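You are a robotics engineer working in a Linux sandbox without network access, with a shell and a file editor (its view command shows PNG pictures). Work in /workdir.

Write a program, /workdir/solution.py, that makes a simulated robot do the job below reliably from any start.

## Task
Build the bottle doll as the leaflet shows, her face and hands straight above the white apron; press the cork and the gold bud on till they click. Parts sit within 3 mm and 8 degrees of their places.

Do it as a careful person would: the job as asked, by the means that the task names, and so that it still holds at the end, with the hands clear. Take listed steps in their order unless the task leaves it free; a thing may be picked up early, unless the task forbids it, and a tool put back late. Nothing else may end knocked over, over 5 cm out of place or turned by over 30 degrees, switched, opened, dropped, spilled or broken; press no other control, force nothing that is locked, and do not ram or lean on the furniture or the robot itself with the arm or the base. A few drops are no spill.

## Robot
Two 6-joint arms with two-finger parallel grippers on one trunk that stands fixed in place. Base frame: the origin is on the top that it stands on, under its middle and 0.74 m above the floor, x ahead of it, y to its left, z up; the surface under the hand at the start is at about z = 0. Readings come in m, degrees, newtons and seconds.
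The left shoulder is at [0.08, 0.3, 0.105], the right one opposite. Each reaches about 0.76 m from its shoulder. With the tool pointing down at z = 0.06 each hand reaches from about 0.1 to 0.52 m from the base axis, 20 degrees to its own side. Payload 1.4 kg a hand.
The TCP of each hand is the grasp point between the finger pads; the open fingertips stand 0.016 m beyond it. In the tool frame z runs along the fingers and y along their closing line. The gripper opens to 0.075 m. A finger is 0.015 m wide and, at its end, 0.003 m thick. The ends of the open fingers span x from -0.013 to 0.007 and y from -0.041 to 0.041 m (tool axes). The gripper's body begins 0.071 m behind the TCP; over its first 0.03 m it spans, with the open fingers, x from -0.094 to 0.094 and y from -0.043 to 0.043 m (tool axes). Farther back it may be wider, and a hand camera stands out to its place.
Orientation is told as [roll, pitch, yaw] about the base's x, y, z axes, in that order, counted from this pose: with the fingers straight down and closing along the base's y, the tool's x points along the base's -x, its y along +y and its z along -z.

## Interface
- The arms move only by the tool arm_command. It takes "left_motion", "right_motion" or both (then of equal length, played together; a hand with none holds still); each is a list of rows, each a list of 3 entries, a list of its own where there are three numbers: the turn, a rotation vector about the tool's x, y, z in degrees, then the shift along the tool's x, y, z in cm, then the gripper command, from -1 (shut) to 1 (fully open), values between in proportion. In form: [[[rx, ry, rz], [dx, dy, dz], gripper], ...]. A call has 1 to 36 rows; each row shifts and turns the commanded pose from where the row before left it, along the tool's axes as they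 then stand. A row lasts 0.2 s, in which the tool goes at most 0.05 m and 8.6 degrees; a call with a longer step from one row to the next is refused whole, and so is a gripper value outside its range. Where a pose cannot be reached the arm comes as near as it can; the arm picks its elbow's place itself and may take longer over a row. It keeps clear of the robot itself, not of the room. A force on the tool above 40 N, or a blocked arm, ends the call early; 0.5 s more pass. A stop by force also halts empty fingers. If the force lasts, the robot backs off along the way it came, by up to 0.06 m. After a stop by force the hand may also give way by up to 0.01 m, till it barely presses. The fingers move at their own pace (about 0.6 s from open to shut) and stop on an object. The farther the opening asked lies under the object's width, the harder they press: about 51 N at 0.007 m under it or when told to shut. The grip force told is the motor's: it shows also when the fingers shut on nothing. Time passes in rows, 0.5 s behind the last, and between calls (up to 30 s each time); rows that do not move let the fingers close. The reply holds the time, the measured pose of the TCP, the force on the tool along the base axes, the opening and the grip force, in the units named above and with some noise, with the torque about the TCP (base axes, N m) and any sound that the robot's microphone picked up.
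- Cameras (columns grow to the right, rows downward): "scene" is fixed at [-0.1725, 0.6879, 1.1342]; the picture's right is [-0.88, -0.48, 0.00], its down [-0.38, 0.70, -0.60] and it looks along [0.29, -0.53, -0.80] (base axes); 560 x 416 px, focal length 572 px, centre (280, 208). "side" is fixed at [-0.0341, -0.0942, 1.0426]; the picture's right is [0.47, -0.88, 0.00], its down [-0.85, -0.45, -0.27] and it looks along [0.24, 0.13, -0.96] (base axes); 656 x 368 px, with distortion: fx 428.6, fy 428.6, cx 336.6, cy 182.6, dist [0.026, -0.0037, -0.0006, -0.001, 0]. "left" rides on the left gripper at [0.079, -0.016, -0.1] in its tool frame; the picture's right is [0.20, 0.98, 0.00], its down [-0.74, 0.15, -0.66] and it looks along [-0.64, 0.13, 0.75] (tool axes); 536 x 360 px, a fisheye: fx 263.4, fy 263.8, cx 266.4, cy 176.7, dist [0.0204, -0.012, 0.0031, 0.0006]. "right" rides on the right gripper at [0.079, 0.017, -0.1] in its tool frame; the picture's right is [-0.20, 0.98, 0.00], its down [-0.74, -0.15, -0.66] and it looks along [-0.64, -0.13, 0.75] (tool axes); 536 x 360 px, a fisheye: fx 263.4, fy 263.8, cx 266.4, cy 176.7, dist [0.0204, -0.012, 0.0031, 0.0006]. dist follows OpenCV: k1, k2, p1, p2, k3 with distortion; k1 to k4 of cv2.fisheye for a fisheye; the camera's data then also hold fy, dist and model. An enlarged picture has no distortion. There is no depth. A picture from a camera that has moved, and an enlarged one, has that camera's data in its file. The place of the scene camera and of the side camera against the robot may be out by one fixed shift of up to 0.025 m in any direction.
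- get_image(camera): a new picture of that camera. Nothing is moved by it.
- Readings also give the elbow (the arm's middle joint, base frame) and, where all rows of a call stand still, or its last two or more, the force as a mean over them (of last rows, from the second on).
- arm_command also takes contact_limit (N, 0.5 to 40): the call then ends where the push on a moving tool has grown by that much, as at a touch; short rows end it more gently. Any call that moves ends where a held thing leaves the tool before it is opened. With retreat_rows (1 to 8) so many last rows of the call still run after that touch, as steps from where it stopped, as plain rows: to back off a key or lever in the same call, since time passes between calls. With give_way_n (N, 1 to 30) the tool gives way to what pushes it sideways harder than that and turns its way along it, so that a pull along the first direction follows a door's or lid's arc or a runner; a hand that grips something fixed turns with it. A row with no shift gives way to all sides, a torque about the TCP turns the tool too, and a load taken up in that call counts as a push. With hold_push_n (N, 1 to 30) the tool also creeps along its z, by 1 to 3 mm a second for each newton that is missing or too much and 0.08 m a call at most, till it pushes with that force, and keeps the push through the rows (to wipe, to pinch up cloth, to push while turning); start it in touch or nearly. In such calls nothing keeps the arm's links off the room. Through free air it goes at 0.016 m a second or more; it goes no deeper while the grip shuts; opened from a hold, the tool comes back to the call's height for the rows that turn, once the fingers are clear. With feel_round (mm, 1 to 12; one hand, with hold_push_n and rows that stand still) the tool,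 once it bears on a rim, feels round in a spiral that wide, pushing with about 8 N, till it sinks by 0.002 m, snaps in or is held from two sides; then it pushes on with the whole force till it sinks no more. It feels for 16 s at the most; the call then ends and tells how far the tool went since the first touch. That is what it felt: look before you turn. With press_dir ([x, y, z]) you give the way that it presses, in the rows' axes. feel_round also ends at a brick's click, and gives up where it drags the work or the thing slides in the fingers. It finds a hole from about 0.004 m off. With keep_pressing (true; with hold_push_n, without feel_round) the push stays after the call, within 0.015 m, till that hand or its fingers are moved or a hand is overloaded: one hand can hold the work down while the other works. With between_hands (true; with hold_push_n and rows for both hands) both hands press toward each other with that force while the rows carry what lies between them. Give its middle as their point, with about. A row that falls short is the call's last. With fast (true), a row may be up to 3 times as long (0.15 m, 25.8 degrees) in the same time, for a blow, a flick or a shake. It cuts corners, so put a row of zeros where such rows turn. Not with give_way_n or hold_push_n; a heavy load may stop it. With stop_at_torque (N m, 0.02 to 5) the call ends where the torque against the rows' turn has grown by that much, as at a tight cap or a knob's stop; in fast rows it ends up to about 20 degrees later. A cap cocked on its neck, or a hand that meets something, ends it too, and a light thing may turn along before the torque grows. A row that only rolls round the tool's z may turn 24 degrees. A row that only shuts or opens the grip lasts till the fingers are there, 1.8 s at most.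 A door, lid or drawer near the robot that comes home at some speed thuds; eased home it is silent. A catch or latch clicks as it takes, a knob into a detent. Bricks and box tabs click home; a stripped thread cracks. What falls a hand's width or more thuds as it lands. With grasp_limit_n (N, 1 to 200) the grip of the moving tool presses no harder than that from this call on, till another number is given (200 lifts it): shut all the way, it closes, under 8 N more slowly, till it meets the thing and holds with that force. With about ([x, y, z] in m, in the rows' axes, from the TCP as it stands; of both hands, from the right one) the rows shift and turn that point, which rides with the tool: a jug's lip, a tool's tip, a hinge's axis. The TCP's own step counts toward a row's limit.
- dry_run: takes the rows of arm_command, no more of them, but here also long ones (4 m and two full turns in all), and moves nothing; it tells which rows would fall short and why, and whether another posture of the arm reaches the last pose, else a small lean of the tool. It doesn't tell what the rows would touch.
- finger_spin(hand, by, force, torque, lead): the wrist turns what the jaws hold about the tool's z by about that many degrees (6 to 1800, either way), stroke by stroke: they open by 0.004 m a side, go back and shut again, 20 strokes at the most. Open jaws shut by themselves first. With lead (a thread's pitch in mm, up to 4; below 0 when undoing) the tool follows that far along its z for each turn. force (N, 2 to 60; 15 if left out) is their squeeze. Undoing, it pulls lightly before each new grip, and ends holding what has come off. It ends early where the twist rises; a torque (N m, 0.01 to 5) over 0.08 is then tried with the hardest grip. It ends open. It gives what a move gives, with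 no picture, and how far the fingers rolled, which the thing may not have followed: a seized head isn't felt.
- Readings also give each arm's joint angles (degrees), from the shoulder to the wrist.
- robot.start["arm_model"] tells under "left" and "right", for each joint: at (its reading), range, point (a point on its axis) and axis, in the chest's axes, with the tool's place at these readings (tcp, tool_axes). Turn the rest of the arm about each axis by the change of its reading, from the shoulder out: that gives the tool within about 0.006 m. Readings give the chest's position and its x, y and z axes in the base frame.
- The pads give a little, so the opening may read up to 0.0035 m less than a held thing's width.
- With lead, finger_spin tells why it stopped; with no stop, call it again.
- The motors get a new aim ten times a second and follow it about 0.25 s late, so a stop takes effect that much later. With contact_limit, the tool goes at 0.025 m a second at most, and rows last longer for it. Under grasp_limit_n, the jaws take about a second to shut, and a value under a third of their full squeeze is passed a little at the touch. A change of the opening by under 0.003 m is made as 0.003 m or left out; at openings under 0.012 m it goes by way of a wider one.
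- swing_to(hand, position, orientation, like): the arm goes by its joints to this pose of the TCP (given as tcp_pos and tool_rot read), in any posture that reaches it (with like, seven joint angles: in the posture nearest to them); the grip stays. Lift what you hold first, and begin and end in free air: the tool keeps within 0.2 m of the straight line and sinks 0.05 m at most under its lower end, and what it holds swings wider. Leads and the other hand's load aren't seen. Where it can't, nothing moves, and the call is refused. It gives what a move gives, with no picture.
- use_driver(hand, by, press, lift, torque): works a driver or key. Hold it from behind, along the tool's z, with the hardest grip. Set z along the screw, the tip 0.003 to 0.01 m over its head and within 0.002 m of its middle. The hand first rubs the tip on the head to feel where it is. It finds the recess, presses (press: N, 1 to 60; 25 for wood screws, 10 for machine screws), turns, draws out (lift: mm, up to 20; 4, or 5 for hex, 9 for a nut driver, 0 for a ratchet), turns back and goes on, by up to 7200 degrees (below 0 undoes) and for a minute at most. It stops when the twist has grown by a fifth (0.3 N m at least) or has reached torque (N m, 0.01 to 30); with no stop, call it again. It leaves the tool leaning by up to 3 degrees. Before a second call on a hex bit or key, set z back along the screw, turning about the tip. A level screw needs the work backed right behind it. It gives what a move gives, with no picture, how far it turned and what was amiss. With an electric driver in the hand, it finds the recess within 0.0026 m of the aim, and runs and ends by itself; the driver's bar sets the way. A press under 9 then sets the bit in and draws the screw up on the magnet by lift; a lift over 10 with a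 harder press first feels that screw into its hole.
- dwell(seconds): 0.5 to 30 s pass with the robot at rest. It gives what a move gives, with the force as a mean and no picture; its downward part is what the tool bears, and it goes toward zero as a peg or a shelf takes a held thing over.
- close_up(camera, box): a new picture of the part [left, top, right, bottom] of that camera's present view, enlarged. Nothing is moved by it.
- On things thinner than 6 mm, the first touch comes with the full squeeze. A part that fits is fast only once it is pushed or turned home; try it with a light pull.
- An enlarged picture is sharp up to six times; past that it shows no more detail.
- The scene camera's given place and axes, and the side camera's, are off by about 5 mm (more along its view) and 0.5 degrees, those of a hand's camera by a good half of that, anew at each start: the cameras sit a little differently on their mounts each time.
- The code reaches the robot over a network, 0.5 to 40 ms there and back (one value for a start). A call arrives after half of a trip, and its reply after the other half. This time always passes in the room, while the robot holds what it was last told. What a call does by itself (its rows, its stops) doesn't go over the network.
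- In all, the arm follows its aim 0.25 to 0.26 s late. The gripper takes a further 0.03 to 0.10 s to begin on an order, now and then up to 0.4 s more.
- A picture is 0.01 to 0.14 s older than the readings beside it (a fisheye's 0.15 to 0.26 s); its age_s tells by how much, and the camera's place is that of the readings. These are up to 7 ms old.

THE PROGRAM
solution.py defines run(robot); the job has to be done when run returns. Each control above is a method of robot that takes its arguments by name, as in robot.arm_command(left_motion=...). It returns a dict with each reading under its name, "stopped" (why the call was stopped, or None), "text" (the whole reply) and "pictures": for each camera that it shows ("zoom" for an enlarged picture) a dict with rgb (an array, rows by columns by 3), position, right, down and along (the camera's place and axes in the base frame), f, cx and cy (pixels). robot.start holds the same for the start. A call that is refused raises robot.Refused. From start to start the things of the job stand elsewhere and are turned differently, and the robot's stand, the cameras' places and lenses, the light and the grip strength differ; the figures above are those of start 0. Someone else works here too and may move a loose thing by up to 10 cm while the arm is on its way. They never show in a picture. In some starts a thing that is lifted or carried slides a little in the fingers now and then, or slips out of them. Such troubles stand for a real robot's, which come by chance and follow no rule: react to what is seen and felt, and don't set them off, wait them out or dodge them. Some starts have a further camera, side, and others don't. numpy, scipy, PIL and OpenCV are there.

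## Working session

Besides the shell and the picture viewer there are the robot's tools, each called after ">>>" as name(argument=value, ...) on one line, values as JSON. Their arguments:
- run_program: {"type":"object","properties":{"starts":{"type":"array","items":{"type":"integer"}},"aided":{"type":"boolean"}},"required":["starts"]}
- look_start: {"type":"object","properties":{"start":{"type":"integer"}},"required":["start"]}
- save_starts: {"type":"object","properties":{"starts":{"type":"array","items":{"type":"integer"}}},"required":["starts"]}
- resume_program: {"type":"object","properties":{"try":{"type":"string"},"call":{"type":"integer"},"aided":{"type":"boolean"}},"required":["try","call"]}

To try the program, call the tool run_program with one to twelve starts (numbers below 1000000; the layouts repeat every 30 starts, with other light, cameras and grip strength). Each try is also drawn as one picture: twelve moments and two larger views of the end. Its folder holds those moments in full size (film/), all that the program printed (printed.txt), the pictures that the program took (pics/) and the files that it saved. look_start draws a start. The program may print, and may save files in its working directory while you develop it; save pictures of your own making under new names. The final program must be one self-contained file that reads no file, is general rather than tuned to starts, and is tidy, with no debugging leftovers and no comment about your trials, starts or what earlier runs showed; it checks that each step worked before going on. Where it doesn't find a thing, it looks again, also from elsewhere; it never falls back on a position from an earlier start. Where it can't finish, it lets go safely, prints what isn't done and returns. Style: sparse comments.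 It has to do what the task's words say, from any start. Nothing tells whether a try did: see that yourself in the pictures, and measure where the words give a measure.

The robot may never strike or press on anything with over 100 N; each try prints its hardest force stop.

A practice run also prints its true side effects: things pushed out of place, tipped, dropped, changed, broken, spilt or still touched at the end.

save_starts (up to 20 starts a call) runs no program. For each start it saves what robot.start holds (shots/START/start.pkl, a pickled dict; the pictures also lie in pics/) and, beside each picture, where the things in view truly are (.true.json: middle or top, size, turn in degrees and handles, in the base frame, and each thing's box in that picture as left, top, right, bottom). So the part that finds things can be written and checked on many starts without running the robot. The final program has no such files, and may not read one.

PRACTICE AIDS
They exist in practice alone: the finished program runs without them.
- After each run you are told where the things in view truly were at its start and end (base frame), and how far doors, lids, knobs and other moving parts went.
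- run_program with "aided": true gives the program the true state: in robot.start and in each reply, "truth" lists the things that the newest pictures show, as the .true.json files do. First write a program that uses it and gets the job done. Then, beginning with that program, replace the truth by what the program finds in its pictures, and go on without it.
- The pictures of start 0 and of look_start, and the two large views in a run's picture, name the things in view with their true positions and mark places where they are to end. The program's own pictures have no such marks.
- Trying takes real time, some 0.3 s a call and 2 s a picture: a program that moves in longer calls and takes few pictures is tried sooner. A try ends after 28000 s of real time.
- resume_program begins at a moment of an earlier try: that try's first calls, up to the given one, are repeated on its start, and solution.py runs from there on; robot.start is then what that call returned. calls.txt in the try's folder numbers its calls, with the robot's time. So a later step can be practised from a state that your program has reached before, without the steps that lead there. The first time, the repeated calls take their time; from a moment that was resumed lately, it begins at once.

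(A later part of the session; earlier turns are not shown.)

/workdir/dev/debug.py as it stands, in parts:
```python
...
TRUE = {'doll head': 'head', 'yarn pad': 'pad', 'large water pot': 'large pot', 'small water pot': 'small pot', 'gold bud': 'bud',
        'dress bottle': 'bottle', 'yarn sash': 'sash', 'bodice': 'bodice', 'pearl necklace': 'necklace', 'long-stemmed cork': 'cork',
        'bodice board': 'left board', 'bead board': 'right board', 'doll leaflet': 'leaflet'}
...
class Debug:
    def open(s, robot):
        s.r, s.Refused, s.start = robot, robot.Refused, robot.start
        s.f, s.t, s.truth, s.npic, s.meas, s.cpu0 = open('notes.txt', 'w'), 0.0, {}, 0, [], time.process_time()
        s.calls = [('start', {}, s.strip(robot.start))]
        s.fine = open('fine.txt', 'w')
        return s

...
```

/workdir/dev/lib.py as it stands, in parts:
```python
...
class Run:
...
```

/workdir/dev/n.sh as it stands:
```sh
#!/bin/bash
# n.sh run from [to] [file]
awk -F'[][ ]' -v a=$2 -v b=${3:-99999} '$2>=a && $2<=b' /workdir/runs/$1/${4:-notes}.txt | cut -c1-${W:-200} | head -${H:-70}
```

```bash
cd /workdir; C=4 S=380 python3 dev/show.py 016_start104 81 82 82r 83 84 85 85r 89; W=200 H=90 dev/n.sh 016_start104 275 290 notes; python3 - <<'EOF'
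exec(open('/workdir/dev/lib.py').read())
r=Run('runs/016_start104')
for i in range(268,340):
    c=r.calls[i]
    t={TRUE[t['name']]:t for t in c[2].get('truth',[]) if t['name'] in TRUE}
    if 'cork' in t: print(i,c[0],t['cork']['centre'],t['cork'].get('size'),c[2].get('left_tcp_pos'),c[2].get('left_tool_rot'),c[2].get('left_finger_gap'),c[2].get('heard'))
EOF
```

```text
[290 501s c131] aligned cork watched False [ -0.3  -0.2 144.4] lag [-0.5 -0.1  1.6] off[ 2.   0.  -0.3] tilt 0.2/3 | off[2.2 1.8 0. ] tilt 0.1/0 dyaw -0.1
268 close_up [0.45, 0.323, 0.066] [0.025, 0.025, 0.122] None None None None
269 arm_command [0.45, 0.323, 0.066] [0.025, 0.025, 0.122] [0.4455, 0.3239, 0.0666] [-1.0, -33.9, 12.3] 0.0279 None
270 arm_command [0.45, 0.323, 0.066] [0.025, 0.025, 0.122] [0.4451, 0.324, 0.065] [-1.3, -33.6, 12.5] 0.0279 None
271 arm_command [0.449, 0.323, 0.066] [0.025, 0.025, 0.122] [0.4449, 0.324, 0.064] [-1.6, -33.6, 12.6] 0.0047 None
272 arm_command [0.449, 0.323, 0.066] [0.025, 0.025, 0.122] [0.4449, 0.324, 0.064] [-1.6, -33.6, 12.6] 0.0047 None
273 arm_command [0.448, 0.323, 0.093] [0.025, 0.025, 0.122] [0.4429, 0.324, 0.0908] [-1.5, -33.0, 12.6] 0.0047 None
274 close_up [0.448, 0.323, 0.093] [0.025, 0.025, 0.122] None None None None
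275 arm_command [0.448, 0.323, 0.093] [0.025, 0.025, 0.122] [0.443, 0.3241, 0.0909] [-1.5, -33.0, 12.6] 0.0047 None
276 close_up [0.448, 0.323, 0.093] [0.025, 0.025, 0.122] None None None None
277 arm_command [0.448, 0.324, 0.093] [0.025, 0.025, 0.122] [0.4431, 0.3241, 0.0913] [-1.5, -33.1, 12.6] 0.0047 None
278 arm_command [0.438, 0.309, 0.33] [0.025, 0.025, 0.122] [0.4359, 0.3093, 0.3333] [-4.8, -65.4, 19.4] 0.0047 None
279 arm_command [0.3, 0.01, 0.206] [0.025, 0.025, 0.122] [0.2973, 0.0041, 0.2073] [2.5, -35.0, -96.2] 0.0047 None
280 arm_command [0.3, 0.01, 0.206] [0.025, 0.025, 0.122] [0.2974, 0.0041, 0.2074] [2.5, -35.0, -96.2] 0.0047 None
281 arm_command [0.3, 0.01, 0.206] [0.025, 0.025, 0.122] [0.2973, 0.004, 0.2075] [2.5, -35.0, -96.2] 0.0047 None
282 close_up [0.3, 0.01, 0.206] [0.025, 0.025, 0.122] None None None None
283 arm_command [0.3, 0.01, 0.206] [0.025, 0.025, 0.122] [0.2974, 0.004, 0.2075] [2.5, -35.0, -96.2] 0.0047 None
284 arm_command [0.3, 0.01, 0.206] [0.025, 0.025, 0.122] [0.2973, 0.0039, 0.2076] [2.5, -35.0, -96.2] 0.0047 None
285 arm_command [0.299, 0.009, 0.206] [0.025, 0.025, 0.122] [0.2962, 0.0029, 0.2075] [2.5, -35.0, -96.4] 0.0047 None
286 close_up [0.299, 0.009, 0.206] [0.025, 0.025, 0.122] None None None None
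287 arm_command [0.297, 0.009, 0.198] [0.025, 0.025, 0.122] [0.2942, 0.0027, 0.1993] [2.0, -34.3, -96.7] 0.0047 None
288 arm_command [0.297, 0.009, 0.196] [0.025, 0.025, 0.122] [0.2942, 0.0023, 0.1975] [2.7, -34.0, -97.3] 0.0047 None
289 close_up [0.297, 0.009, 0.196] [0.025, 0.025, 0.122] None None None None
290 arm_command [0.298, 0.009, 0.193] [0.025, 0.025, 0.122] [0.2949, 0.0025, 0.1941] [2.9, -33.6, -97.1] 0.0047 None
291 arm_command [0.298, 0.008, 0.191] [0.025, 0.025, 0.122] [0.2949, 0.0018, 0.1924] [3.0, -33.6, -97.2] 0.0047 None
292 arm_command [0.297, 0.009, 0.191] [0.025, 0.025, 0.122] [0.2954, 0.0026, 0.1925] [3.7, -34.2, -97.4] 0.0047 None
293 close_up [0.297, 0.009, 0.191] [0.025, 0.025, 0.122] None None None None
294 arm_command [0.297, 0.009, 0.191] [0.025, 0.025, 0.122] [0.2954, 0.0029, 0.1923] [3.6, -34.1, -97.3] 0.0047 None
295 arm_command [0.297, 0.009, 0.191] [0.025, 0.025, 0.122] [0.295, 0.0033, 0.192] [3.7, -34.2, -97.3] 0.0047 None
296 arm_command [0.297, 0.009, 0.191] [0.025, 0.025, 0.122] [0.2953, 0.0038, 0.1913] [3.4, -34.2, -97.1] 0.0047 None
297 arm_command [0.297, 0.009, 0.191] [0.025, 0.025, 0.122] [0.2944, 0.0037, 0.1906] [3.2, -34.1, -96.9] 0.0046 None
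298 arm_command [0.297, 0.009, 0.191] [0.025, 0.025, 0.122] [0.2939, 0.0045, 0.1896] [2.8, -33.9, -96.6] 0.0046 None
299 arm_command [0.297, 0.009, 0.191] [0.025, 0.025, 0.122] [0.2929, 0.0046, 0.1889] [2.5, -33.8, -96.5] 0.0046 None
300 arm_command [0.298, 0.01, 0.191] [0.025, 0.025, 0.122] [0.2928, 0.005, 0.1881] [2.0, -34.0, -96.2] 0.0047 None
301 arm_command [0.298, 0.01, 0.191] [0.025, 0.025, 0.122] [0.2923, 0.0057, 0.1862] [1.3, -33.8, -95.7] 0.0047 None
302 arm_command [0.298, 0.01, 0.19] [0.025, 0.025, 0.122] [0.2925, 0.0061, 0.1817] [0.3, -33.5, -95.1] 0.0046 None
303 arm_command [0.299, 0.012, 0.19] [0.025, 0.025, 0.122] [0.2924, 0.0068, 0.1803] [-0.2, -33.2, -94.8] 0.0047 None
304 arm_command [0.299, 0.012, 0.19] [0.025, 0.025, 0.122] [0.2926, 0.007, 0.1797] [-0.4, -33.1, -94.7] 0.0047 None
305 arm_command [0.299, 0.012, 0.19] [0.025, 0.025, 0.122] [0.2926, 0.0072, 0.1793] [-0.6, -33.1, -94.8] 0.0047 None
306 arm_command [0.299, 0.012, 0.19] [0.025, 0.025, 0.122] [0.2933, 0.0071, 0.1801] [-0.6, -33.2, -94.9] 0.0047 None
307 arm_command [0.3, 0.012, 0.19] [0.025, 0.025, 0.122] [0.2942, 0.0072, 0.1819] [-0.5, -33.5, -94.9] 0.0047 None
308 arm_command [0.3, 0.012, 0.19] [0.025, 0.025, 0.122] [0.2947, 0.0065, 0.1874] [0.2, -34.2, -95.3] 0.0047 None
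309 arm_command [0.3, 0.012, 0.19] [0.025, 0.025, 0.122] [0.2962, 0.0059, 0.1892] [0.7, -34.6, -95.5] 0.0047 None
310 arm_command [0.3, 0.012, 0.19] [0.025, 0.025, 0.122] [0.2965, 0.0053, 0.1904] [0.9, -34.9, -95.5] 0.0047 None
311 arm_command [0.299, 0.013, 0.19] [0.025, 0.025, 0.122] [0.2961, 0.005, 0.1909] [0.9, -35.0, -95.6] 0.0047 None
312 arm_command [0.299, 0.013, 0.191] [0.025, 0.025, 0.122] [0.2964, 0.0053, 0.1917] [0.8, -34.9, -95.4] 0.0047 None
313 arm_command [0.303, 0.015, 0.189] [0.025, 0.025, 0.122] [0.2963, 0.0052, 0.1917] [0.8, -34.9, -95.4] 0.0198 None
314 arm_command [0.303, 0.016, 0.189] [0.025, 0.025, 0.122] [0.2967, 0.0079, 0.1961] [0.8, -34.8, -95.4] 0.0198 None
315 arm_command [0.303, 0.016, 0.189] [0.025, 0.025, 0.122] [0.2982, 0.0163, 0.2081] [0.7, -34.6, -95.2] 0.0198 None
316 arm_command [0.303, 0.016, 0.189] [0.025, 0.025, 0.122] [0.3009, 0.0316, 0.232] [0.9, -34.7, -95.4] 0.0198 None
317 arm_command [0.303, 0.016, 0.189] [0.025, 0.025, 0.122] [0.301, 0.0316, 0.2321] [0.9, -34.7, -95.4] 0.0198 None
318 close_up [0.303, 0.016, 0.189] [0.025, 0.025, 0.122] None None None None
319 close_up [0.303, 0.016, 0.189] [0.025, 0.025, 0.122] None None None None
320 close_up [0.303, 0.016, 0.189] [0.025, 0.025, 0.122] None None None None
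321 arm_command [0.303, 0.016, 0.189] [0.025, 0.025, 0.122] [0.3011, 0.0316, 0.2322] [1.0, -34.8, -95.4] 0.0198 None
322 arm_command [0.303, 0.016, 0.189] [0.025, 0.025, 0.122] [0.3011, 0.0316, 0.2323] [1.0, -34.8, -95.4] 0.0198 None
323 arm_command [0.303, 0.016, 0.189] [0.025, 0.025, 0.122] [0.3012, 0.0316, 0.2323] [1.0, -34.8, -95.4] 0.0198 None
324 close_up [0.303, 0.016, 0.189] [0.025, 0.025, 0.122] None None None None
325 arm_command [0.303, 0.016, 0.189] [0.025, 0.025, 0.122] [0.3012, 0.0316, 0.2324] [1.0, -34.8, -95.4] 0.0198 None
326 close_up [0.303, 0.016, 0.189] [0.025, 0.025, 0.122] None None None None
327 arm_command [0.303, 0.016, 0.189] [0.025, 0.025, 0.122] [0.3012, 0.0316, 0.2324] [1.0, -34.8, -95.4] 0.0198 None
328 arm_command [0.303, 0.016, 0.189] [0.025, 0.025, 0.122] [0.3013, 0.0316, 0.2324] [1.0, -34.8, -95.4] 0.0198 None
329 arm_command [0.303, 0.016, 0.189] [0.025, 0.025, 0.122] [0.3013, 0.0316, 0.2324] [1.0, -34.8, -95.4] 0.0198 None
330 arm_command [0.303, 0.016, 0.189] [0.025, 0.025, 0.122] [0.3013, 0.0316, 0.2324] [1.0, -34.8, -95.4] 0.0198 None
331 arm_command [0.303, 0.016, 0.189] [0.025, 0.025, 0.122] [0.3013, 0.0316, 0.2325] [1.0, -34.8, -95.4] 0.0198 None
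332 arm_command [0.303, 0.016, 0.189] [0.025, 0.025, 0.122] [0.3013, 0.0316, 0.2325] [1.0, -34.8, -95.4] 0.0198 None
333 close_up [0.303, 0.016, 0.189] [0.025, 0.025, 0.122] None None None None
334 arm_command [0.3, 0.017, 0.189] [0.025, 0.025, 0.122] [0.3011, 0.0311, 0.2323] [1.0, -35.0, -95.7] 0.004 None
335 arm_command [0.353, 0.094, 0.228] [0.025, 0.025, 0.122] [0.348, 0.1249, 0.2602] [-23.5, -46.9, -51.0] 0.004 None
336 close_up [0.353, 0.094, 0.228] [0.025, 0.025, 0.122] None None None None
337 arm_command [0.353, 0.094, 0.228] [0.025, 0.025, 0.122] [0.3479, 0.1246, 0.2602] [-23.5, -46.9, -51.0] 0.004 None
338 arm_command [0.341, 0.339, 0.164] [0.025, 0.025, 0.122] [0.3207, 0.3425, 0.2066] [-10.3, -27.4, 21.3] 0.004 None
339 get_image [0.341, 0.339, 0.164] [0.025, 0.025, 0.122] None None None None
```

View /tmp/a.png

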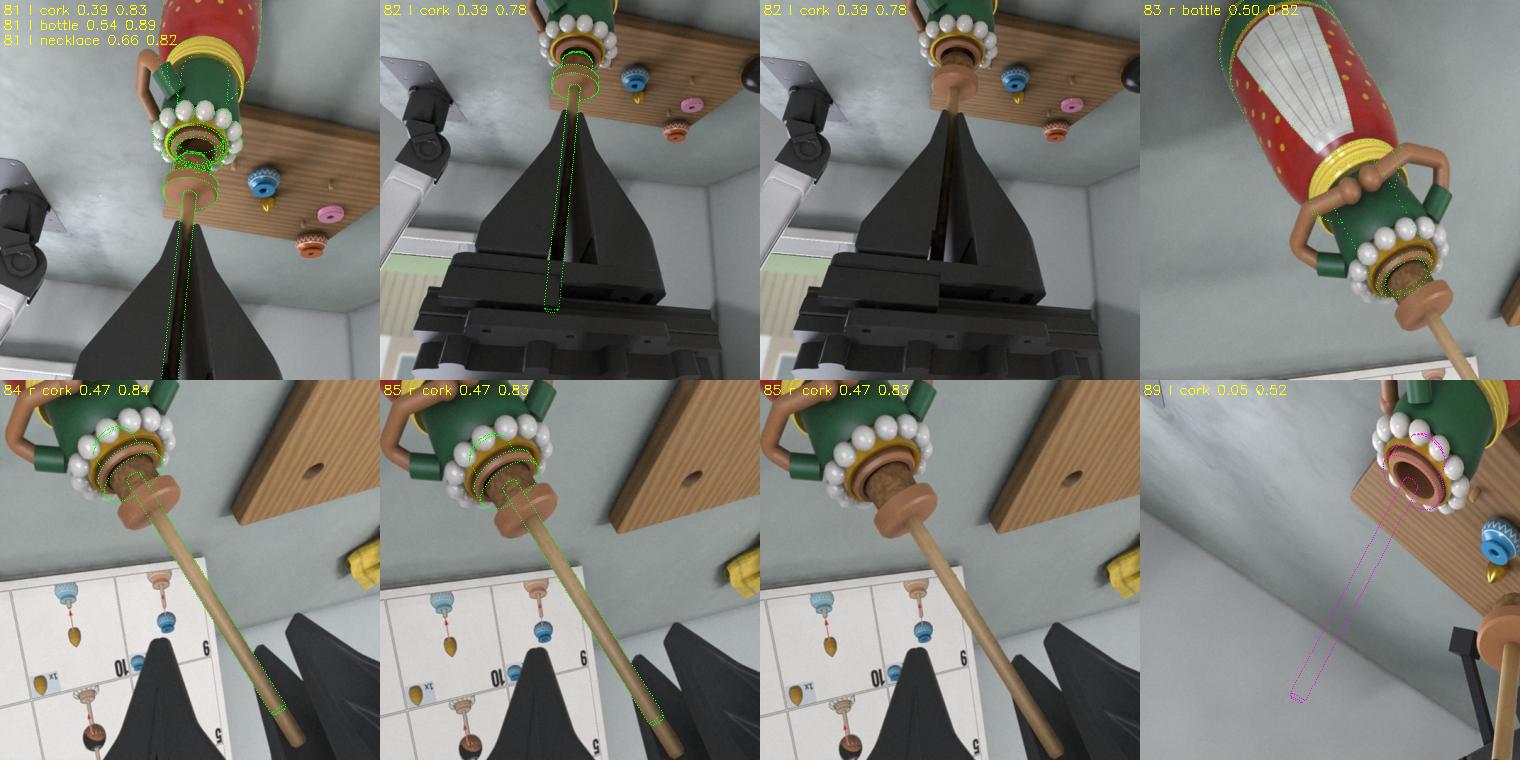

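```bash
cd /workdir; grep -h "aligned" runs/01[56]_*/notes.txt | grep -c "watched True"; grep  "aligned" runs/01[56]_*/notes.txt | grep "watched False" | cut -c1-120;  grep -h "aligned cork\|seated cork" runs/016_*/notes.txt | cut -c1-170; echo; W=170 H=40 dev/n.sh 016_start115 262 270 fine;  W=170 H=40 dev/n.sh 016_start116 222 229 fine; W=170 H=40 dev/n.sh 016_start116 350 378 fine | grep -v "see "
```

```text
211
runs/016_start104/notes.txt:[290 501s c131] aligned cork watched False [ -0.3  -0.2 144.4] lag [-0.5 -0.1  1.6] off[ 2. 
runs/016_start115/notes.txt:[266 449s c124] aligned cork watched False [  0.1   0.1 146.6] lag [-0.3  0.1  1.6] off[1.  
runs/016_start116/notes.txt:[225 368s c107] aligned cork watched False [  0.2  -0.2 146.9] lag [ 2.  -1.4  1.4] off[1.8 
[263 435s c119] aligned cork watched True [  0.1   0.2 144.2] lag [ 0.9  0.3 -1.3] off[1.5 1.4 0.2] tilt 0.1/0 | off[ 0.7  1.8 -0.2] tilt 0.2/0 dyaw 1.1
[275 449s c120] seated cork [ 0.2 -0.9  0.6  0. ] True off[ 0.3  1.4 -0.9] tilt 0.7/0 | off[ 0.7  1.9 -0.2] tilt 0.2/0 dyaw 1.1
[290 501s c131] aligned cork watched False [ -0.3  -0.2 144.4] lag [-0.5 -0.1  1.6] off[ 2.   0.  -0.3] tilt 0.2/3 | off[2.2 1.8 0. ] tilt 0.1/0 dyaw -0.1
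[310 526s c132] seated cork [ 1.4 11.2  2.1  0. ] True off[ 0.6 -1.1 -0.6] tilt 2.1/7 | off[2.3 1.8 0. ] tilt 0.1/0 dyaw -0.1
[259 430s c115] aligned cork watched True [ -0.6  -0.5 146.1] lag [ 0.  -1.   1.5] off[ 3.7 -0.2 -0.8] tilt 0.4/1 | off[ 3.1  1.4 -0.1] tilt 0.2/0 dyaw 0.4
[272 446s c116] seated cork [ 1.6 -0.8  1.6  0. ] True off[ 1.8 -0.5 -0.7] tilt 1.6/1 | off[ 3.1  1.4 -0.1] tilt 0.2/0 dyaw 0.4
[273 440s c120] aligned cork watched True [ -1.   -0.8 143.1] lag [-0.5 -1.2  0.8] off[ 2.4  1.5 -0.7] tilt 0.5/1 | off[ 2.2  1.8 -0. ] tilt 0.1/0 dyaw 0.9
[285 455s c121] seated cork [ 0.3 -0.2  1.   0. ] True off[ 1.8  1.7 -0. ] tilt 1.0/1 | off[1.2 1.8 0. ] tilt 0.1/0 dyaw 0.9
[248 408s c116] aligned cork watched True [ -0.    0.  145.5] lag [-1.2 -1.  -0.5] off[ 1.4  1.1 -0.4] tilt 0.0/1 | off[ 0.6  1.2 -0. ] tilt 0.1/0 dyaw 0.3
[261 423s c116] seated cork [ 0.5 -0.7  1.9  0. ] True off[ 0.2  1.1 -0.6] tilt 1.8/1 | off[ 0.6  1.2 -0. ] tilt 0.1/0 dyaw 0.3
[255 420s c116] aligned cork watched True [ -0.2   0.2 144. ] lag [ 1.2 -0.2  4.3] off[ 2.9 -0.5  0.2] tilt 0.3/1 | off[ 2.9 -0.2  0. ] tilt 0.1/0 dyaw 0.3
[275 445s c117] seated cork [1.9 3.  3.3 0. ] True off[ 3.1 -0.8 -0.9] tilt 3.4/4 | off[ 2.9 -0.2  0. ] tilt 0.1/0 dyaw 1.3
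[306 488s c127] seated cork [ 0.3 -1.3  1.7 -0. ] True off[ 2.1 -0.3 -1.1] tilt 1.8/2 | off[ 3.  -0.1  0.1] tilt 0.2/0 dyaw 0.2
[253 421s c115] aligned cork watched True [  0.2   0.4 143.9] lag [1.4 0.1 1.5] off[1.8 1.  0.1] tilt 0.1/0 | off[ 1.7  1.6 -0. ] tilt 0.2/0 dyaw -0.4
[265 436s c116] seated cork [ 0.8 -0.9  0.9  0. ] True off[ 0.4  1.  -0.8] tilt 0.8/1 | off[ 1.7  1.6 -0. ] tilt 0.2/0 dyaw -0.4
[266 449s c124] aligned cork watched False [  0.1   0.1 146.6] lag [-0.3  0.1  1.6] off[1.  0.3 0.8] tilt 0.3/2 | off[ 1.5 -0.5 -0. ] tilt 0.2/0 dyaw -0.7
[288 477s c130] aligned cork watched True [  0.1   0.4 146. ] lag [-0.  -0.6  1.4] off[ 2.2 -0.1  0.2] tilt 0.1/1 | off[ 1.2 -0.8  0. ] tilt 0.2/0 dyaw 0.2
[301 493s c130] seated cork [ 0.9 -1.   1.2  0. ] True off[ 0.3 -0.2 -0.8] tilt 1.3/2 | off[ 1.2 -0.8  0. ] tilt 0.2/0 dyaw 0.2
[225 368s c107] aligned cork watched False [  0.2  -0.2 146.9] lag [ 2.  -1.4  1.4] off[1.8 0.7 0.9] tilt 0.4/2 | off[ 2.7  0.8 -0.2] tilt 0.3/0 dyaw -0.2
[246 395s c113] aligned cork watched True [ -1.9  -0.4 146.9] lag [ 0.6 -1.   2.7] off[ 2.7 -0.1 -0.1] tilt 0.5/1 | off[ 2.5  0.6 -0.2] tilt 0.3/0 dyaw -0.0
[259 411s c114] seated cork [ 1.1 -1.3  0.3  0. ] True off[ 1.1 -0.6 -1.3] tilt 0.3/1 | off[ 2.5  0.6 -0.2] tilt 0.3/0 dyaw -0.0
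[251 412s c117] aligned cork watched True [ -0.1  -0.6 143.5] lag [-0.   0.6  3.6] off[ 4.1  0.1 -0.3] tilt 0.3/0 | off[ 3.2 -0.  -0.1] tilt 0.1/0 dyaw -0.4
[263 426s c117] seated cork [ 0.3 -1.1  0.9  0. ] True off[ 3.2 -0.8 -1. ] tilt 1.0/0 | off[ 3.2 -0.  -0.1] tilt 0.1/0 dyaw -0.4
[259 406s c111] aligned cork watched True [  0.4   0.6 145.5] lag [-1.3 -0.6 -0.8] off[ 2.8 -0.6 -0.5] tilt 0.1/1 | off[ 1.9  0.2 -0.2] tilt 0.2/0 dyaw 0.1
[272 421s c112] seated cork [ 1.  -1.3  0.7  0. ] True off[ 2.3  0.8 -1.3] tilt 0.6/0 | off[ 1.9  0.3 -0.2] tilt 0.2/0 dyaw 0.1
[252 411s c116] aligned cork watched True [  0.1   0.4 144. ] lag [ 1.3 -0.2  1.7] off[2.1 0.2 0. ] tilt 0.6/1 | off[ 1.5  0.6 -0.1] tilt 0.1/0 dyaw 0.4
[264 426s c117] seated cork [ 1.9 -1.2  0.9  0. ] True off[ 0.9 -0.4 -1.2] tilt 0.9/1 | off[ 1.5  0.6 -0.1] tilt 0.1/0 dyaw 0.4

[266 449s c124] aligned cork watched False [  0.1   0.1 146.6] lag [-0.3  0.1  1.6] off[1.  0.3 0.8] tilt 0.3/2 | off[ 1.5 -0.5 -0. ] tilt 0.2/0 dyaw -0.7
[267 450s c124] lower 143.6 0.2 [1.  0.7] lag [-0.5  0.6  1.4] [1.4, -0.6, 0.9] 4.8
[268 450s c124] lower 140.6 2.9 [0.8 1. ] lag [-0.7  1.3 -1.4] [-3.0, 0.9, -1.7] 4.8
[269 452s c124] lower 139.0 4.3 [0.9 0.7] lag [-0.4  2.2 -5.6] [-0.2, -0.1, 2.5] 4.8
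[270 452s c125]    see p77 l cork sc 0.40 n 194 pt 0.73 su 0.3 d 0.2 0.3 off[ 0.8 -0.4  0.5] tilt 0.5/3
[270 452s c125] SETBACK the cork sticks
[225 368s c107] aligned cork watched False [  0.2  -0.2 146.9] lag [ 2.  -1.4  1.4] off[1.8 0.7 0.9] tilt 0.4/2 | off[ 2.7  0.8 -0.2] tilt 0.3/0 dyaw -0.2
[226 369s c107] lower 143.9 1.7 [0.4 0.5] lag [ 1.6 -1.2 -0.3] [0.7, -0.7, 0.5] 4.7
[227 370s c107] lower 140.9 2.4 [-0.2  0.2] lag [ 2.1 -0.6 -2.6] [1.5, -0.3, 2.3] 4.7
[228 371s c107] lower 139.0 4.2 [0.2 2.7] lag [ 0.2  0.6 -6.8] [0.8, -1.2, 4.5] 4.7
[229 371s c108]    see p69 l cork sc 0.46 n 198 pt 0.81 su 0.6 d 1.1 0.2 off[1.5 0.2 0.3] tilt 1.0/2
[229 371s c108] SETBACK the cork sticks
[355 541s c139] aligned pad watched True [ -0.3  -0.2 241.7] lag [ 1.  -0.3  0.2] off[4.9 4.9 0.8] tilt 0.2/5 | off[ 2.4  0.4 -0.2] tilt 0.4/0 dyaw 0.9
[356 542s c139] lower 239.0 2.1 [-1.1  0.8] lag [-0.3 -0.5 -1.5] [1.9, 0.2, 1.9] 27.599999999999998
[357 543s c139] lower 236.0 4.8 [-2.4  1.7] lag [-1.9 -2.3 -5.8] [0.7, -0.3, 0.5] 27.599999999999998
[358 543s c139] SETBACK the pad sticks
[374 564s c143] aligned pad watched True [  0.4  -0.1 240.9] lag [-0.3  0.1  0.7] off[8.  1.6 1. ] tilt 0.3/5 | off[ 2.7  0.5 -0.2] tilt 0.3/0 dyaw 0.9
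[375 564s c143] lower 238.2 3.0 [0.2 0.4] lag [ 0.2 -0.1 -2. ] [0.6, -0.2, 1.1] 27.599999999999998
[376 566s c143] lower 235.2 6.1 [-2.   0.5] lag [-1.5 -1.2 -7.6] [0.4, 0.0, 3.2] 27.599999999999998
[377 566s c144] SETBACK the pad sticks
```

```bash
cd /workdir; W=170 H=70 dev/n.sh 016_start116 336 396 fine | grep -v " head \| lower"
```

```text
[336 517s c135] grasp pad right open 36 off[ 1.7  0.7 -3.4] tilt 55.9/56 miss [-0.8 -0.3  0.6] lag [-1.3 -0.  -1.3] lean 5
[337 519s c135] gap 27.6
[340 522s c135]    see p97 r pad sc 0.66 n 102 pt 0.99 LOOSE su 1.0 d 3.0 4.6 off[ 0.   3.6 -4.1] tilt 51.8/56
[340 522s c135] held pad [-1.2  0.7 -0.7  0.7 -4.4 -1.1] off[ 0.   3.6 -4.1] tilt 51.8/56
[342 525s c136]    see p98 l cork sc 0.56 n 339 pt 0.85 su 1.8 d 1.3 0.7 off[1.8 0.2 0.3] tilt 0.4/0
[345 531s c137]    see p99 r pad sc 0.63 n 101 pt 0.97 su 0.8 d 0.9 0.2 off[5.4 5.8 0.4] tilt 0.5/5
[345 531s c137]    see p99 r cork sc 0.82 n 133 pt 0.88 su 1.5 d 0.9 0.3 off[1.9 0.2 0.3] tilt 0.3/0
[346 531s c138]    see p100 l pad sc 0.29 n 32 pt 0.00 su -1.0 UNSEEN d 4.4 3.1 off[5.1 5.8 0.6] tilt 0.5/5
[346 531s c138]    see p100 l cork sc 0.71 n 129 pt 0.85 su 2.0 d 1.3 0.2 off[2.  0.3 0.3] tilt 0.4/0
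[353 539s c138]    see p101 r pad sc 0.63 n 101 pt 0.97 su 0.7 d 0.9 0.1 off[4.9 4.8 0.8] tilt 0.2/5
[353 539s c138]    see p101 r cork sc 0.84 n 127 pt 0.88 su 1.1 d 0.6 0.2 off[2.  0.3 0.3] tilt 0.3/0
[354 539s c139]    see p102 l pad sc 0.06 n 58 pt 0.29 su -1.0 UNSEEN d 0.3 0.2 off[4.9 4.8 0.9] tilt 0.2/5
[354 539s c139]    see p102 l cork sc 0.73 n 109 pt 0.85 su 1.0 d 0.1 0.1 off[2.  0.2 0.3] tilt 0.3/0
[355 541s c139] aligned pad watched True [ -0.3  -0.2 241.7] lag [ 1.  -0.3  0.2] off[4.9 4.9 0.8] tilt 0.2/5 | off[ 2.4  0.4 -0.2] tilt 0.4/0 dyaw 0.9
[358 543s c139]    see p103 r pad sc 0.59 n 102 pt 0.98 su 0.3 d 0.2 0.1 off[4.9 5.1 0.6] tilt 1.2/4
[358 543s c139] SETBACK the pad sticks
[362 549s c140]    see p104 l cork sc 0.53 n 329 pt 0.85 su 1.0 d 1.5 0.7 off[1.9 0.6 0.3] tilt 0.3/0
[365 555s c141]    see p105 r pad sc 0.59 n 102 pt 0.98 su 0.4 d 0.9 0.2 off[8.3 1.1 0.3] tilt 0.4/5
[365 555s c141]    see p105 r cork sc 0.76 n 131 pt 0.90 su 1.2 d 1.4 0.2 off[1.7 0.3 0.2] tilt 0.3/0
[366 555s c142]    see p106 l pad sc 0.14 n 49 pt 0.23 su -1.0 UNSEEN d 1.1 0.7 off[8.3 1.5 1. ] tilt 0.4/5
[366 555s c142]    see p106 l cork sc 0.75 n 126 pt 0.89 su 1.4 d 0.9 0.2 off[1.5 0.2 0.2] tilt 0.3/0
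[372 562s c142]    see p107 r pad sc 0.63 n 102 pt 0.98 su 0.3 d 0.9 0.2 off[8.7 0.9 1.4] tilt 0.3/5
[372 562s c143]    see p107 r cork sc 0.76 n 127 pt 0.89 su 0.7 d 0.3 0.1 off[1.5 0.3 0.2] tilt 0.3/0
[373 562s c143]    see p108 l pad sc 0.00 n 53 pt 0.22 su -1.0 UNSEEN d 0.6 0.5 off[8.6 1.1 1.2] tilt 0.3/5
[373 562s c143]    see p108 l cork sc 0.75 n 110 pt 0.87 su 1.1 d 0.4 0.2 off[1.4 0.3 0.2] tilt 0.3/0
[374 564s c143] aligned pad watched True [  0.4  -0.1 240.9] lag [-0.3  0.1  0.7] off[8.  1.6 1. ] tilt 0.3/5 | off[ 2.7  0.5 -0.2] tilt 0.3/0 dyaw 0.9
[377 566s c144]    see p109 r pad sc 0.65 n 101 pt 0.98 su 1.0 d 2.1 0.6 off[7.7 1.1 0.9] tilt 0.7/4
[377 566s c144] SETBACK the pad sticks
[382 577s c145]    see p110 l cork sc 0.63 n 342 pt 0.85 su 1.0 d 1.8 1.5 off[0.7 0.5 0.2] tilt 0.3/0
[384 581s c145]    see p111 r pad sc 0.63 n 101 pt 0.97 su 0.4 d 0.4 0.3 off[1.1 5.8 0.9] tilt 0.8/6
[384 581s c145]    see p111 r cork sc 0.77 n 130 pt 0.90 su 1.3 d 1.2 0.2 off[1.3 0.6 0.2] tilt 0.4/0
[385 581s c146]    see p112 l pad sc 0.60 n 56 pt 0.93 su 3.6 d 5.7 4.1 off[ 0.4  0.9 -0.2] tilt 4.5/6
[385 581s c146]    see p112 l cork sc 0.75 n 128 pt 0.86 su 0.9 d 0.4 0.1 off[1.5 0.3 0.2] tilt 0.3/0
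[392 588s c146]    see p113 r pad sc 0.58 n 136 pt 0.94 su 2.6 d 1.0 1.7 off[ 0.5  1.1 -0.6] tilt 0.9/2
[392 588s c146]    see p113 r cork sc 0.79 n 127 pt 0.89 su 1.0 d 0.6 0.2 off[1.6 0.5 0.2] tilt 0.3/0
[393 588s c147]    see p114 l pad sc 0.62 n 54 pt 0.92 su 0.8 d 0.7 0.7 off[ 0.3  0.5 -0.5] tilt 1.1/2
[393 588s c147]    see p114 l cork sc 0.78 n 110 pt 0.86 su 1.6 d 0.6 0.1 off[1.4 0.5 0.2] tilt 0.3/0
[395 591s c147] aligned pad watched True [  0.5   0.1 240.5] lag [-0.5 -0.6  2. ] off[ 0.2  0.4 -0.5] tilt 0.4/1 | off[ 1.6  0.7 -0.2] tilt 0.3/0 dyaw 1.6
```

```bash
cd /workdir; C=4 S=380 python3 dev/show.py 016_start116 95 96 97 99 100 102 106 112; W=170 H=70 dev/n.sh 016_start116 325 336 fine
```

```text
[327 505s c132]    see p92 r bottle sc 0.50 n 280 pt 0.86 su 3.0 d 1.5 2.1 off[ 2.6  0.6 -0.2] tilt 0.4/0 dyaw 1.0
[328 505s c133]    see p93 r cork sc 0.42 n 144 pt 0.83 su 2.1 d 2.3 1.3 off[2.1 0.3 0.3] tilt 0.3/0
[329 505s c133]    see p94 r head sc 0.50 n 150 pt 0.86 su 2.2 d 3.3 1.3 off[ 0.7 -0.7 -0.3] tilt 0.5/0 dyaw 0.4
[329 505s c133] sits head [0.1 0.8 0.3 0.6] off[ 0.7 -0.7 -0.3] tilt 0.5/0 dyaw 0.4 | off[ 2.3  0.5 -0.2] tilt 0.4/0 dyaw 0.7
[329 505s c133] DONE head
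[329 505s c134] plan pad right 0.97
[332 512s c134]    see p95 r pad sc 0.58 n 83 pt 0.96 su 1.9 d 6.0 1.4 off[ 1.8  0.5 -3.7] tilt 55.9/56
[334 514s c134]    see p96 r pad sc 0.74 n 67 pt 0.97 su 1.7 d 1.1 0.5 off[ 1.7  0.7 -3.4] tilt 55.9/56
[336 517s c135] grasp pad right open 36 off[ 1.7  0.7 -3.4] tilt 55.9/56 miss [-0.8 -0.3  0.6] lag [-1.3 -0.  -1.3] lean 5
```

View /tmp/a.png

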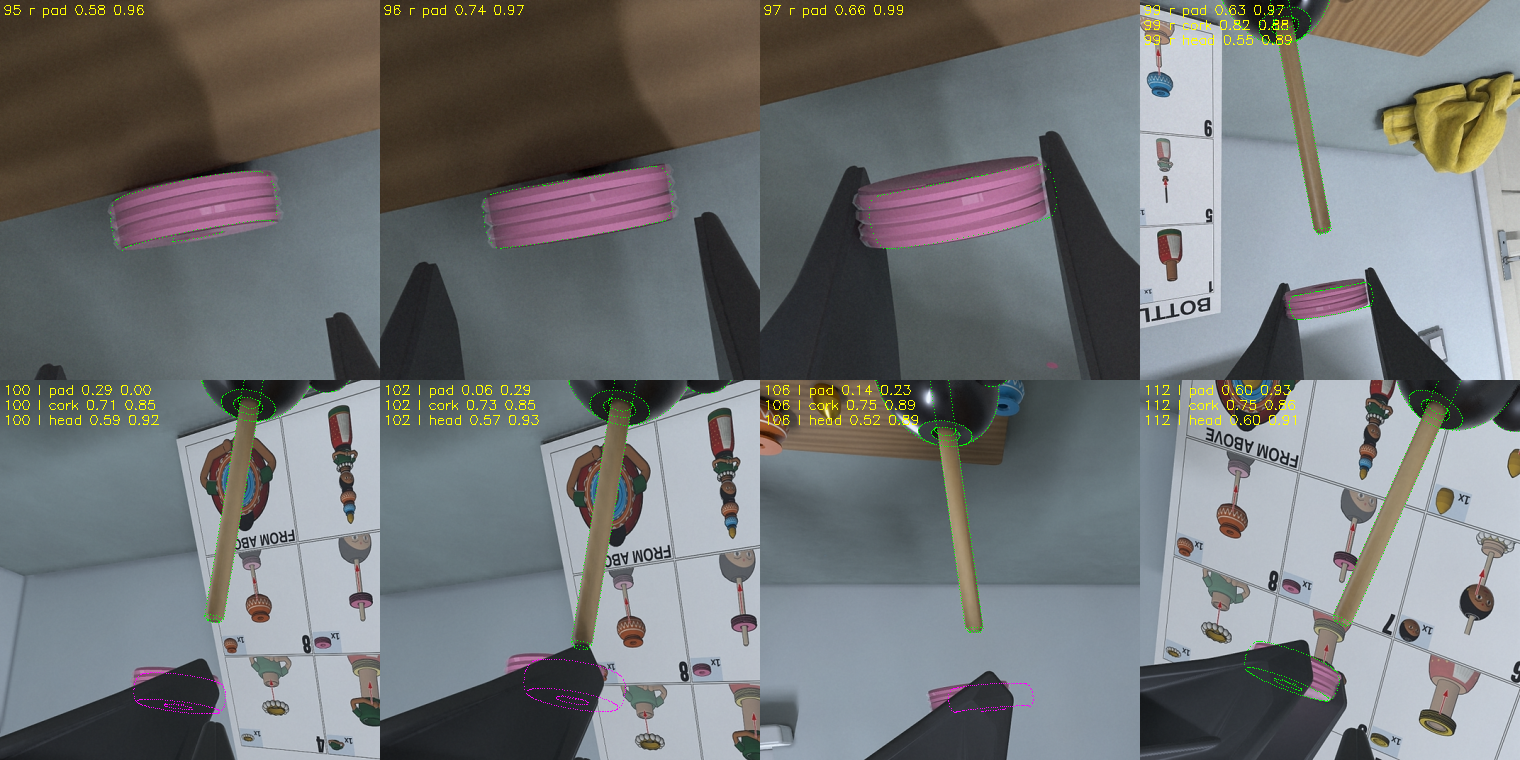

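```bash
cd /workdir; W=170 H=40 dev/n.sh 016_start97 512 560 fine; W=170 H=30 dev/n.sh 016_start110 76 96 fine
```

```text
[513 760s c176]    see p143 l cork sc 0.52 n 267 pt 0.80 su 1.7 d 1.3 0.5 off[1.9 1.  0.2] tilt 0.8/1
[516 766s c176]    see p144 r bud sc 0.15 n 99 pt 0.49 su -1.0 UNSEEN d 0.9 0.8 off[4.4 4.  2.3] tilt 0.9/86
[516 766s c176]    see p144 r cork sc 0.54 n 33 pt 0.74 su 0.6 d 0.6 0.0 off[1.9 1.  0.1] tilt 0.8/1
[516 766s c176]    see p144 r small pot sc 0.51 n 317 pt 0.78 su 0.9 d 0.9 0.3 off[ 1.2  0.8 -0.5] tilt 1.0/1
[517 766s c177]    see p145 l bud sc 0.23 n 63 pt 0.59 su 2.7 d 0.3 4.0 off[3.9 3.9 2.7] tilt 1.9/86
[517 766s c177]    see p145 l cork sc 0.58 n 33 pt 0.85 su 1.1 d 0.5 0.2 off[2.  1.  0.1] tilt 0.9/1
[517 766s c177]    see p145 l small pot sc 0.57 n 318 pt 0.83 su 0.9 d 1.1 0.1 off[ 1.3  0.9 -0.6] tilt 1.0/1
[518 766s c177]    see p146 r bud sc 0.12 n 90 pt 0.50 su -1.0 UNSEEN d 1.2 1.0 off[3.9 3.7 2.8] tilt 2.1/86
[519 766s c179] identify bud [(0.3, 0.25, 143), (0.19, 0.16, 66), (0.19, 0.16, 128), (0.18, 0.14, 109), (0.17, 0.14, 111), (0.15, 0.27, 84)]
[519 766s c179]    see p147 r bud sc 0.25 n 124 pt 0.50 su -2.0 d 0.0 0.0 off[-3.9  9.6 -5.1] tilt 142.8/86
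[519 766s c179] SETBACK the bud isn't as it was
[523 779s c180]    see p148 r bud sc 0.16 n 126 pt 0.51 su -1.0 UNSEEN d 0.4 1.7 off[ 8.6 -0.9 -5.7] tilt 86.0/20
[524 779s c182] identify bud [(0.28, 0.17, 149), (0.28, 0.17, 149), (0.28, 0.17, 149), (0.26, 0.17, 149), (0.25, 0.16, 148), (0.22, 0.26, 27)]
[524 779s c182]    see p149 r bud sc 0.17 n 222 pt 0.72 su -2.0 UNSEEN d 0.0 0.0 off[ 8.6 -0.9 -5.7] tilt 86.0/20
[524 779s c182] SETBACK the bud isn't as it was
[527 784s c183]    see p150 r bud sc 0.18 n 123 pt 0.52 su -1.0 UNSEEN d 0.6 0.8 off[ 9.3 -0.4 -5.8] tilt 86.0/20
[528 784s c185] identify bud [(0.28, 0.18, 158), (0.26, 0.18, 158), (0.25, 0.2, 147), (0.25, 0.17, 166), (0.24, 0.18, 152), (0.24, 0.17, 166)]
[528 784s c185]    see p151 r bud sc 0.18 n 242 pt 0.68 su -2.0 UNSEEN d 0.0 0.0 off[ 9.3 -0.4 -5.8] tilt 86.0/20
[528 784s c185] SETBACK the bud isn't as it was
[531 788s c185]    see p152 r bud sc 0.16 n 126 pt 0.50 su -1.0 UNSEEN d 0.5 0.7 off[ 9.2 -0.4 -5.9] tilt 86.1/20
[532 788s c187] identify bud [(0.3, 0.17, 167), (0.29, 0.17, 167), (0.29, 0.17, 167), (0.28, 0.17, 167), (0.27, 0.18, 150), (0.25, 0.15, 170)]
[532 788s c187]    see p153 r bud sc 0.17 n 247 pt 0.73 su -2.0 UNSEEN d 0.0 0.0 off[ 9.2 -0.4 -5.9] tilt 86.1/20
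[532 788s c187] SETBACK the bud isn't as it was
[535 793s c188]    see p154 r bud sc 0.16 n 125 pt 0.52 su -1.0 UNSEEN d 0.7 1.4 off[ 9.1 -0.3 -5.9] tilt 86.1/20
[536 793s c190] identify bud [(0.28, 0.2, 145), (0.27, 0.19, 145), (0.27, 0.19, 145), (0.26, 0.18, 145), (0.25, 0.19, 151), (0.24, 0.18, 151)]
[536 793s c190]    see p155 r bud sc 0.20 n 162 pt 0.73 su -2.0 UNSEEN d 0.0 0.0 off[ 9.1 -0.3 -5.9] tilt 86.1/20
[536 793s c190] SETBACK the bud isn't as it was
[539 797s c190]    see p156 r bud sc 0.18 n 123 pt 0.52 su 1.0 d 0.4 0.9 off[ 9.1 -0.5 -6.2] tilt 85.9/20
[548 809s c191]    see p157 r bud sc 0.11 n 168 pt 0.64 su -1.0 UNSEEN d 22.7 7.4 off[ 6.6  0.6 -2.4] tilt 86.0/0
[549 809s c193] identify bud [(0.32, 0.26, 2), (0.32, 0.26, 2), (0.32, 0.26, 2), (0.32, 0.26, 2), (0.31, 0.27, 9), (0.3, 0.27, 8)]
[549 809s c193]    see p158 r bud sc 0.26 n 122 pt 0.71 su -2.0 d 0.0 0.0 off[ 1.1 -0.  -1.7] tilt 2.3/0
[549 809s c193] SETBACK the bud isn't as it was
[549 809s c193] plan bud right 3.03
[553 820s c194]    see p159 r bud sc 0.42 n 155 pt 0.75 su 1.5 d 2.2 0.4 off[ 0.1 -0.6  0. ] tilt 0.1/0
[555 822s c194]    see p160 r bud sc 0.44 n 155 pt 0.74 su 1.0 d 1.2 0.3 off[-0.3 -0.5  0. ] tilt 0.1/0
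[557 825s c195] grasp bud right open 39 off[-0.3 -0.5  0. ] tilt 0.1/0 miss [ 0.4 -0.4 -0.1] lag [ 0.7  0.4 -1.2] lean 38
[558 827s c195] gap 15.7
[78 176s c72]    see p27 r bottle sc 0.51 n 318 pt 0.75 su 1.0 d 0.8 0.8 off[-0.5  2.4 -0.1] tilt 1.1/0 dyaw 1.4
[78 176s c72] set down bottle off[-0.3  2.2 -0. ] tilt 0.1/0 dyaw 1.4
[78 176s c72] DONE bottle
[78 176s c73] plan sash left 1.09
[81 180s c73]    see p28 l sash sc 0.19 n 374 pt 0.77 LOOSE su 5.1 d 12.9 10.9 off[-18.   13.    0.4] tilt 10.1/0
[82 182s c73] SETBACK the sash isn't as it was
[82 182s c74] plan sash left 1.41
[85 187s c74]    see p29 l sash sc 0.23 n 345 pt 0.74 LOOSE su 3.9 d 13.2 2.6 off[-8.3  9.   2.3] tilt 7.6/0
[86 188s c74] SETBACK the sash isn't as it was
[86 188s c75] plan sash left 1.27
[88 194s c75]    see p30 l sash sc 0.41 n 332 pt 0.85 LOOSE su 3.6 d 9.8 6.3 off[-1.5  3.   2.2] tilt 1.6/0
[89 196s c75] SETBACK the sash isn't as it was
[89 196s c76] plan sash left 1.35
[91 199s c77]    see p31 l sash sc 0.49 n 379 pt 0.86 su 1.8 d 0.9 1.6 off[-1.5  2.4  1.9] tilt 1.1/0
[93 201s c77]    see p32 l sash sc 0.44 n 387 pt 0.84 su 0.8 d 0.2 0.7 off[-1.5  2.4  1.9] tilt 0.9/0
```

```bash
cd /workdir; W=170 H=60 dev/n.sh 016_start95 305 372 fine | grep -v "candidate\|board\|leaflet"; W=170 H=20 dev/n.sh 016_start104 50 72 fine
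```

```text
[311 481s c123]    see p85 r head sc 0.43 n 325 pt 0.79 su 3.1 d 2.2 15.4 off[-1.1 -4.3  4.7] tilt 0.2/0 dyaw -0.7
[311 481s c123] SETBACK the head isn't as it was
[311 481s c125] plan head right 0.92
[315 490s c126]    see p86 r head sc 0.00 n 274 pt 0.22 su -1.0 UNSEEN d 0.1 0.0 off[63.9 23.7  5.7] tilt 0.2/90 dyaw 69.3
[316 490s c133] identify head [(-0.8, 0.17, 12), (-0.81, 0.15, 12), (-0.81, 0.15, 12), (-0.81, 0.04, 90), (-0.81, 0.15, 12), (-0.81, 0.16, 12)]
[316 490s c133]    see p87 r head sc 0.17 n 227 pt 0.47 su -2.0 UNSEEN d 0.0 0.0 
[317 499s c133] SETBACK the head isn't as it was
[339 545s c150] identify head [(0.53, 0.43, 92), (0.53, 0.43, 92), (0.53, 0.43, 92), (0.53, 0.43, 92), (0.53, 0.43, 92), (0.53, 0.43, 92)]
[339 545s c150]    see p96 r head sc 0.43 n 406 pt 0.88 su -2.0 d 0.0 0.0 off[-1.6 -1.   2.4] tilt 91.6/90 dyaw 90.9
[339 545s c150] found head off[-1.6 -1.   2.4] tilt 91.6/90 dyaw 90.9
[339 545s c151] plan head right None
[342 572s c164]    see p97 r head sc 0.43 n 305 pt 0.85 su 1.9 d 2.1 1.5 off[-0.7 -1.3  2.4] tilt 90.8/90 dyaw 90.1
[343 574s c164]   reply: None [('the right forearm leant on something, up to 7 N', '')]
[344 574s c165]    see p98 r head sc 0.43 n 305 pt 0.82 su 1.2 d 0.8 0.4 off[-0.7 -1.5  2.5] tilt 90.7/90 dyaw 90.1
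[345 576s c165]   reply: None [('the right forearm leant on something, up to 11 N', '')]
[346 578s c165] grasp head right open 47 off[5.3 7.5 2.5] tilt 90.7/65 dyaw 26.1 miss [-3.3 -1.4 -3.5] lag [-7.4 -5.2 -2.6] lean 39
[347 579s c165] gap 0.0
[349 583s c165] SETBACK the grip on the head isn't right
[349 583s c166] plan head right None
[353 599s c174]    see p99 r head sc 0.00 n 298 pt 0.20 su -1.0 UNSEEN d 3.5 1.2 off[15.3 43.5 -1.5] tilt 90.7/65 dyaw -21.9
[354 599s c182] identify head [(0.1, 0.11, 81), (0.09, 0.14, 80), (0.09, 0.14, 80), (0.09, 0.14, 80), (0.09, 0.14, 79), (0.08, 0.12, 77)]
[354 599s c182]    see p100 r head sc 0.11 n 229 pt 0.74 su -2.0 UNSEEN d 0.0 0.0 
[355 608s c182] SETBACK the head isn't as it was
[51 130s c61] identify small pot [(0.66, 0.54, 0), (0.66, 0.54, 0), (0.66, 0.54, 0), (0.65, 0.54, 0), (0.65, 0.54, 0), (0.65, 0.54, 0)]
[51 130s c61]    see p21 r small pot sc 0.54 n 460 pt 0.87 su -2.0 d 0.0 0.0 off[-0.8 -1.2  1.7] tilt 0.2/0
[51 130s c61] found small pot off[-0.1 -1.   0. ] tilt 0.0/0
[51 130s c62] candidate bud [ 388. -188.   18.] 0.76047605
[51 130s c62] candidate bud [444. 324.  18.] 0.3054446
[51 130s c62] candidate bud [ 524. -264.    0.] 0.26198506
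[51 130s c62] candidate bud [624. 564.   0.] 0.21020156
[53 135s c65] identify bud [(0.73, 0.62, 0), (0.73, 0.62, 0), (0.73, 0.62, 0), (0.73, 0.61, 0), (0.73, 0.62, 0), (0.72, 0.61, 0)]
[53 135s c65]    see p22 r bud sc 0.62 n 125 pt 0.84 su -2.0 d 0.0 0.0 off[-0.3 -1.4 -0. ] tilt 0.2/0
[53 135s c65] found bud off[-0.4 -1.4 -0. ] tilt 0.0/0
[57 149s c67]    see p23 l bottle sc 0.56 n 336 pt 0.84 su 1.7 d 4.3 0.6 off[2.8 1.2 0.1] tilt 0.1/0 dyaw 0.4
[58 151s c67] SETBACK the bottle is out of reach this way
[61 160s c70]    see p24 l bottle sc 0.47 n 333 pt 0.85 su 1.0 d 0.5 0.5 off[2.8 1.  0.1] tilt 0.1/0 dyaw 0.4
[63 163s c71]    see p25 l bottle sc 0.44 n 333 pt 0.84 su 1.2 d 0.7 0.3 off[2.7 0.9 0.1] tilt 0.1/0 dyaw 0.4
[64 165s c71] SETBACK the bottle is out of reach this way
[69 179s c74]    see p26 r bottle sc 0.52 n 312 pt 0.85 su 1.8 d 5.0 0.7 off[2.4 0.5 0.1] tilt 0.1/0 dyaw 0.5
[71 182s c75]    see p27 r bottle sc 0.56 n 304 pt 0.82 su 0.2 d 0.2 0.1 off[2.4 0.5 0.1] tilt 0.1/0 dyaw 0.5
```

```bash
cd /workdir; W=190 H=60 dev/n.sh 016_start95 286 312 fine | grep -v "candidate\|board\|leaflet"; W=190 H=20 dev/n.sh 016_start97 502 513 fine; C=4 S=380 python3 dev/show.py 016_start95 82 83 84 85 86 87 97 98
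```

```text
[289 447s c120]    see p81 r head sc 0.46 n 320 pt 0.77 su 2.3 d 2.2 2.2 off[ 0.8 -3.   0.7] tilt 91.8/93 dyaw -97.9
[291 450s c120]    see p82 r head sc 0.43 n 308 pt 0.74 su 1.5 d 0.9 0.9 off[ 0.7 -3.2  0.8] tilt 91.9/93 dyaw -97.9
[295 455s c120] grasp head right open 47 off[ 0.7 -3.2  0.8] tilt 91.9/93 dyaw -97.9 miss [ 0.  -0.7 -0.2] lag [-1.1 -0.2 -2.9] lean 36
[296 456s c120] gap 37.6
[299 460s c121]    see p83 r head sc 0.39 n 257 pt 0.72 su 0.6 d 0.7 1.5 off[ 0.9 -3.2  1.3] tilt 92.3/93 dyaw -97.4
[299 460s c121] held head [-0.1  0.3  0.3  1.  -0.5 -0.8] off[ 0.9 -3.2  1.3] tilt 92.3/93 dyaw -97.4
[302 469s c122]    see p84 r head sc 0.42 n 257 pt 0.74 su 0.2 d 0.1 0.1 off[-1.6 -2.8  3.3] tilt 15.6/16 dyaw -1.8
[311 481s c123]    see p85 r head sc 0.43 n 325 pt 0.79 su 3.1 d 2.2 15.4 off[-1.1 -4.3  4.7] tilt 0.2/0 dyaw -0.7
[311 481s c123] SETBACK the head isn't as it was
[311 481s c125] plan head right 0.92
[503 748s c174]    see p141 r bud sc 0.22 n 150 pt 0.74 su 2.3 d 2.6 2.0 off[-3.8  0.8 -2.4] tilt 80.6/0
[507 753s c174] grasp bud right open 39 off[-3.8  0.8 -2.4] tilt 80.6/0 miss [ 2.  -0.5 -0.8] lag [-2.8  0.  -6.6] lean 28
[508 754s c174] gap 15.2
[511 758s c175]    see p142 r bud sc 0.22 n 99 pt 0.66 su 2.6 d 2.8 6.9 off[-1.   3.5 -2.6] tilt 86.7/0
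[511 758s c175] held bud [-1.5 -2.5  1.1  1.3  5.6 -0.8] off[-1.   3.5 -2.6] tilt 86.7/0
[513 760s c176]    see p143 l cork sc 0.52 n 267 pt 0.80 su 1.7 d 1.3 0.5 off[1.9 1.  0.2] tilt 0.8/1
```

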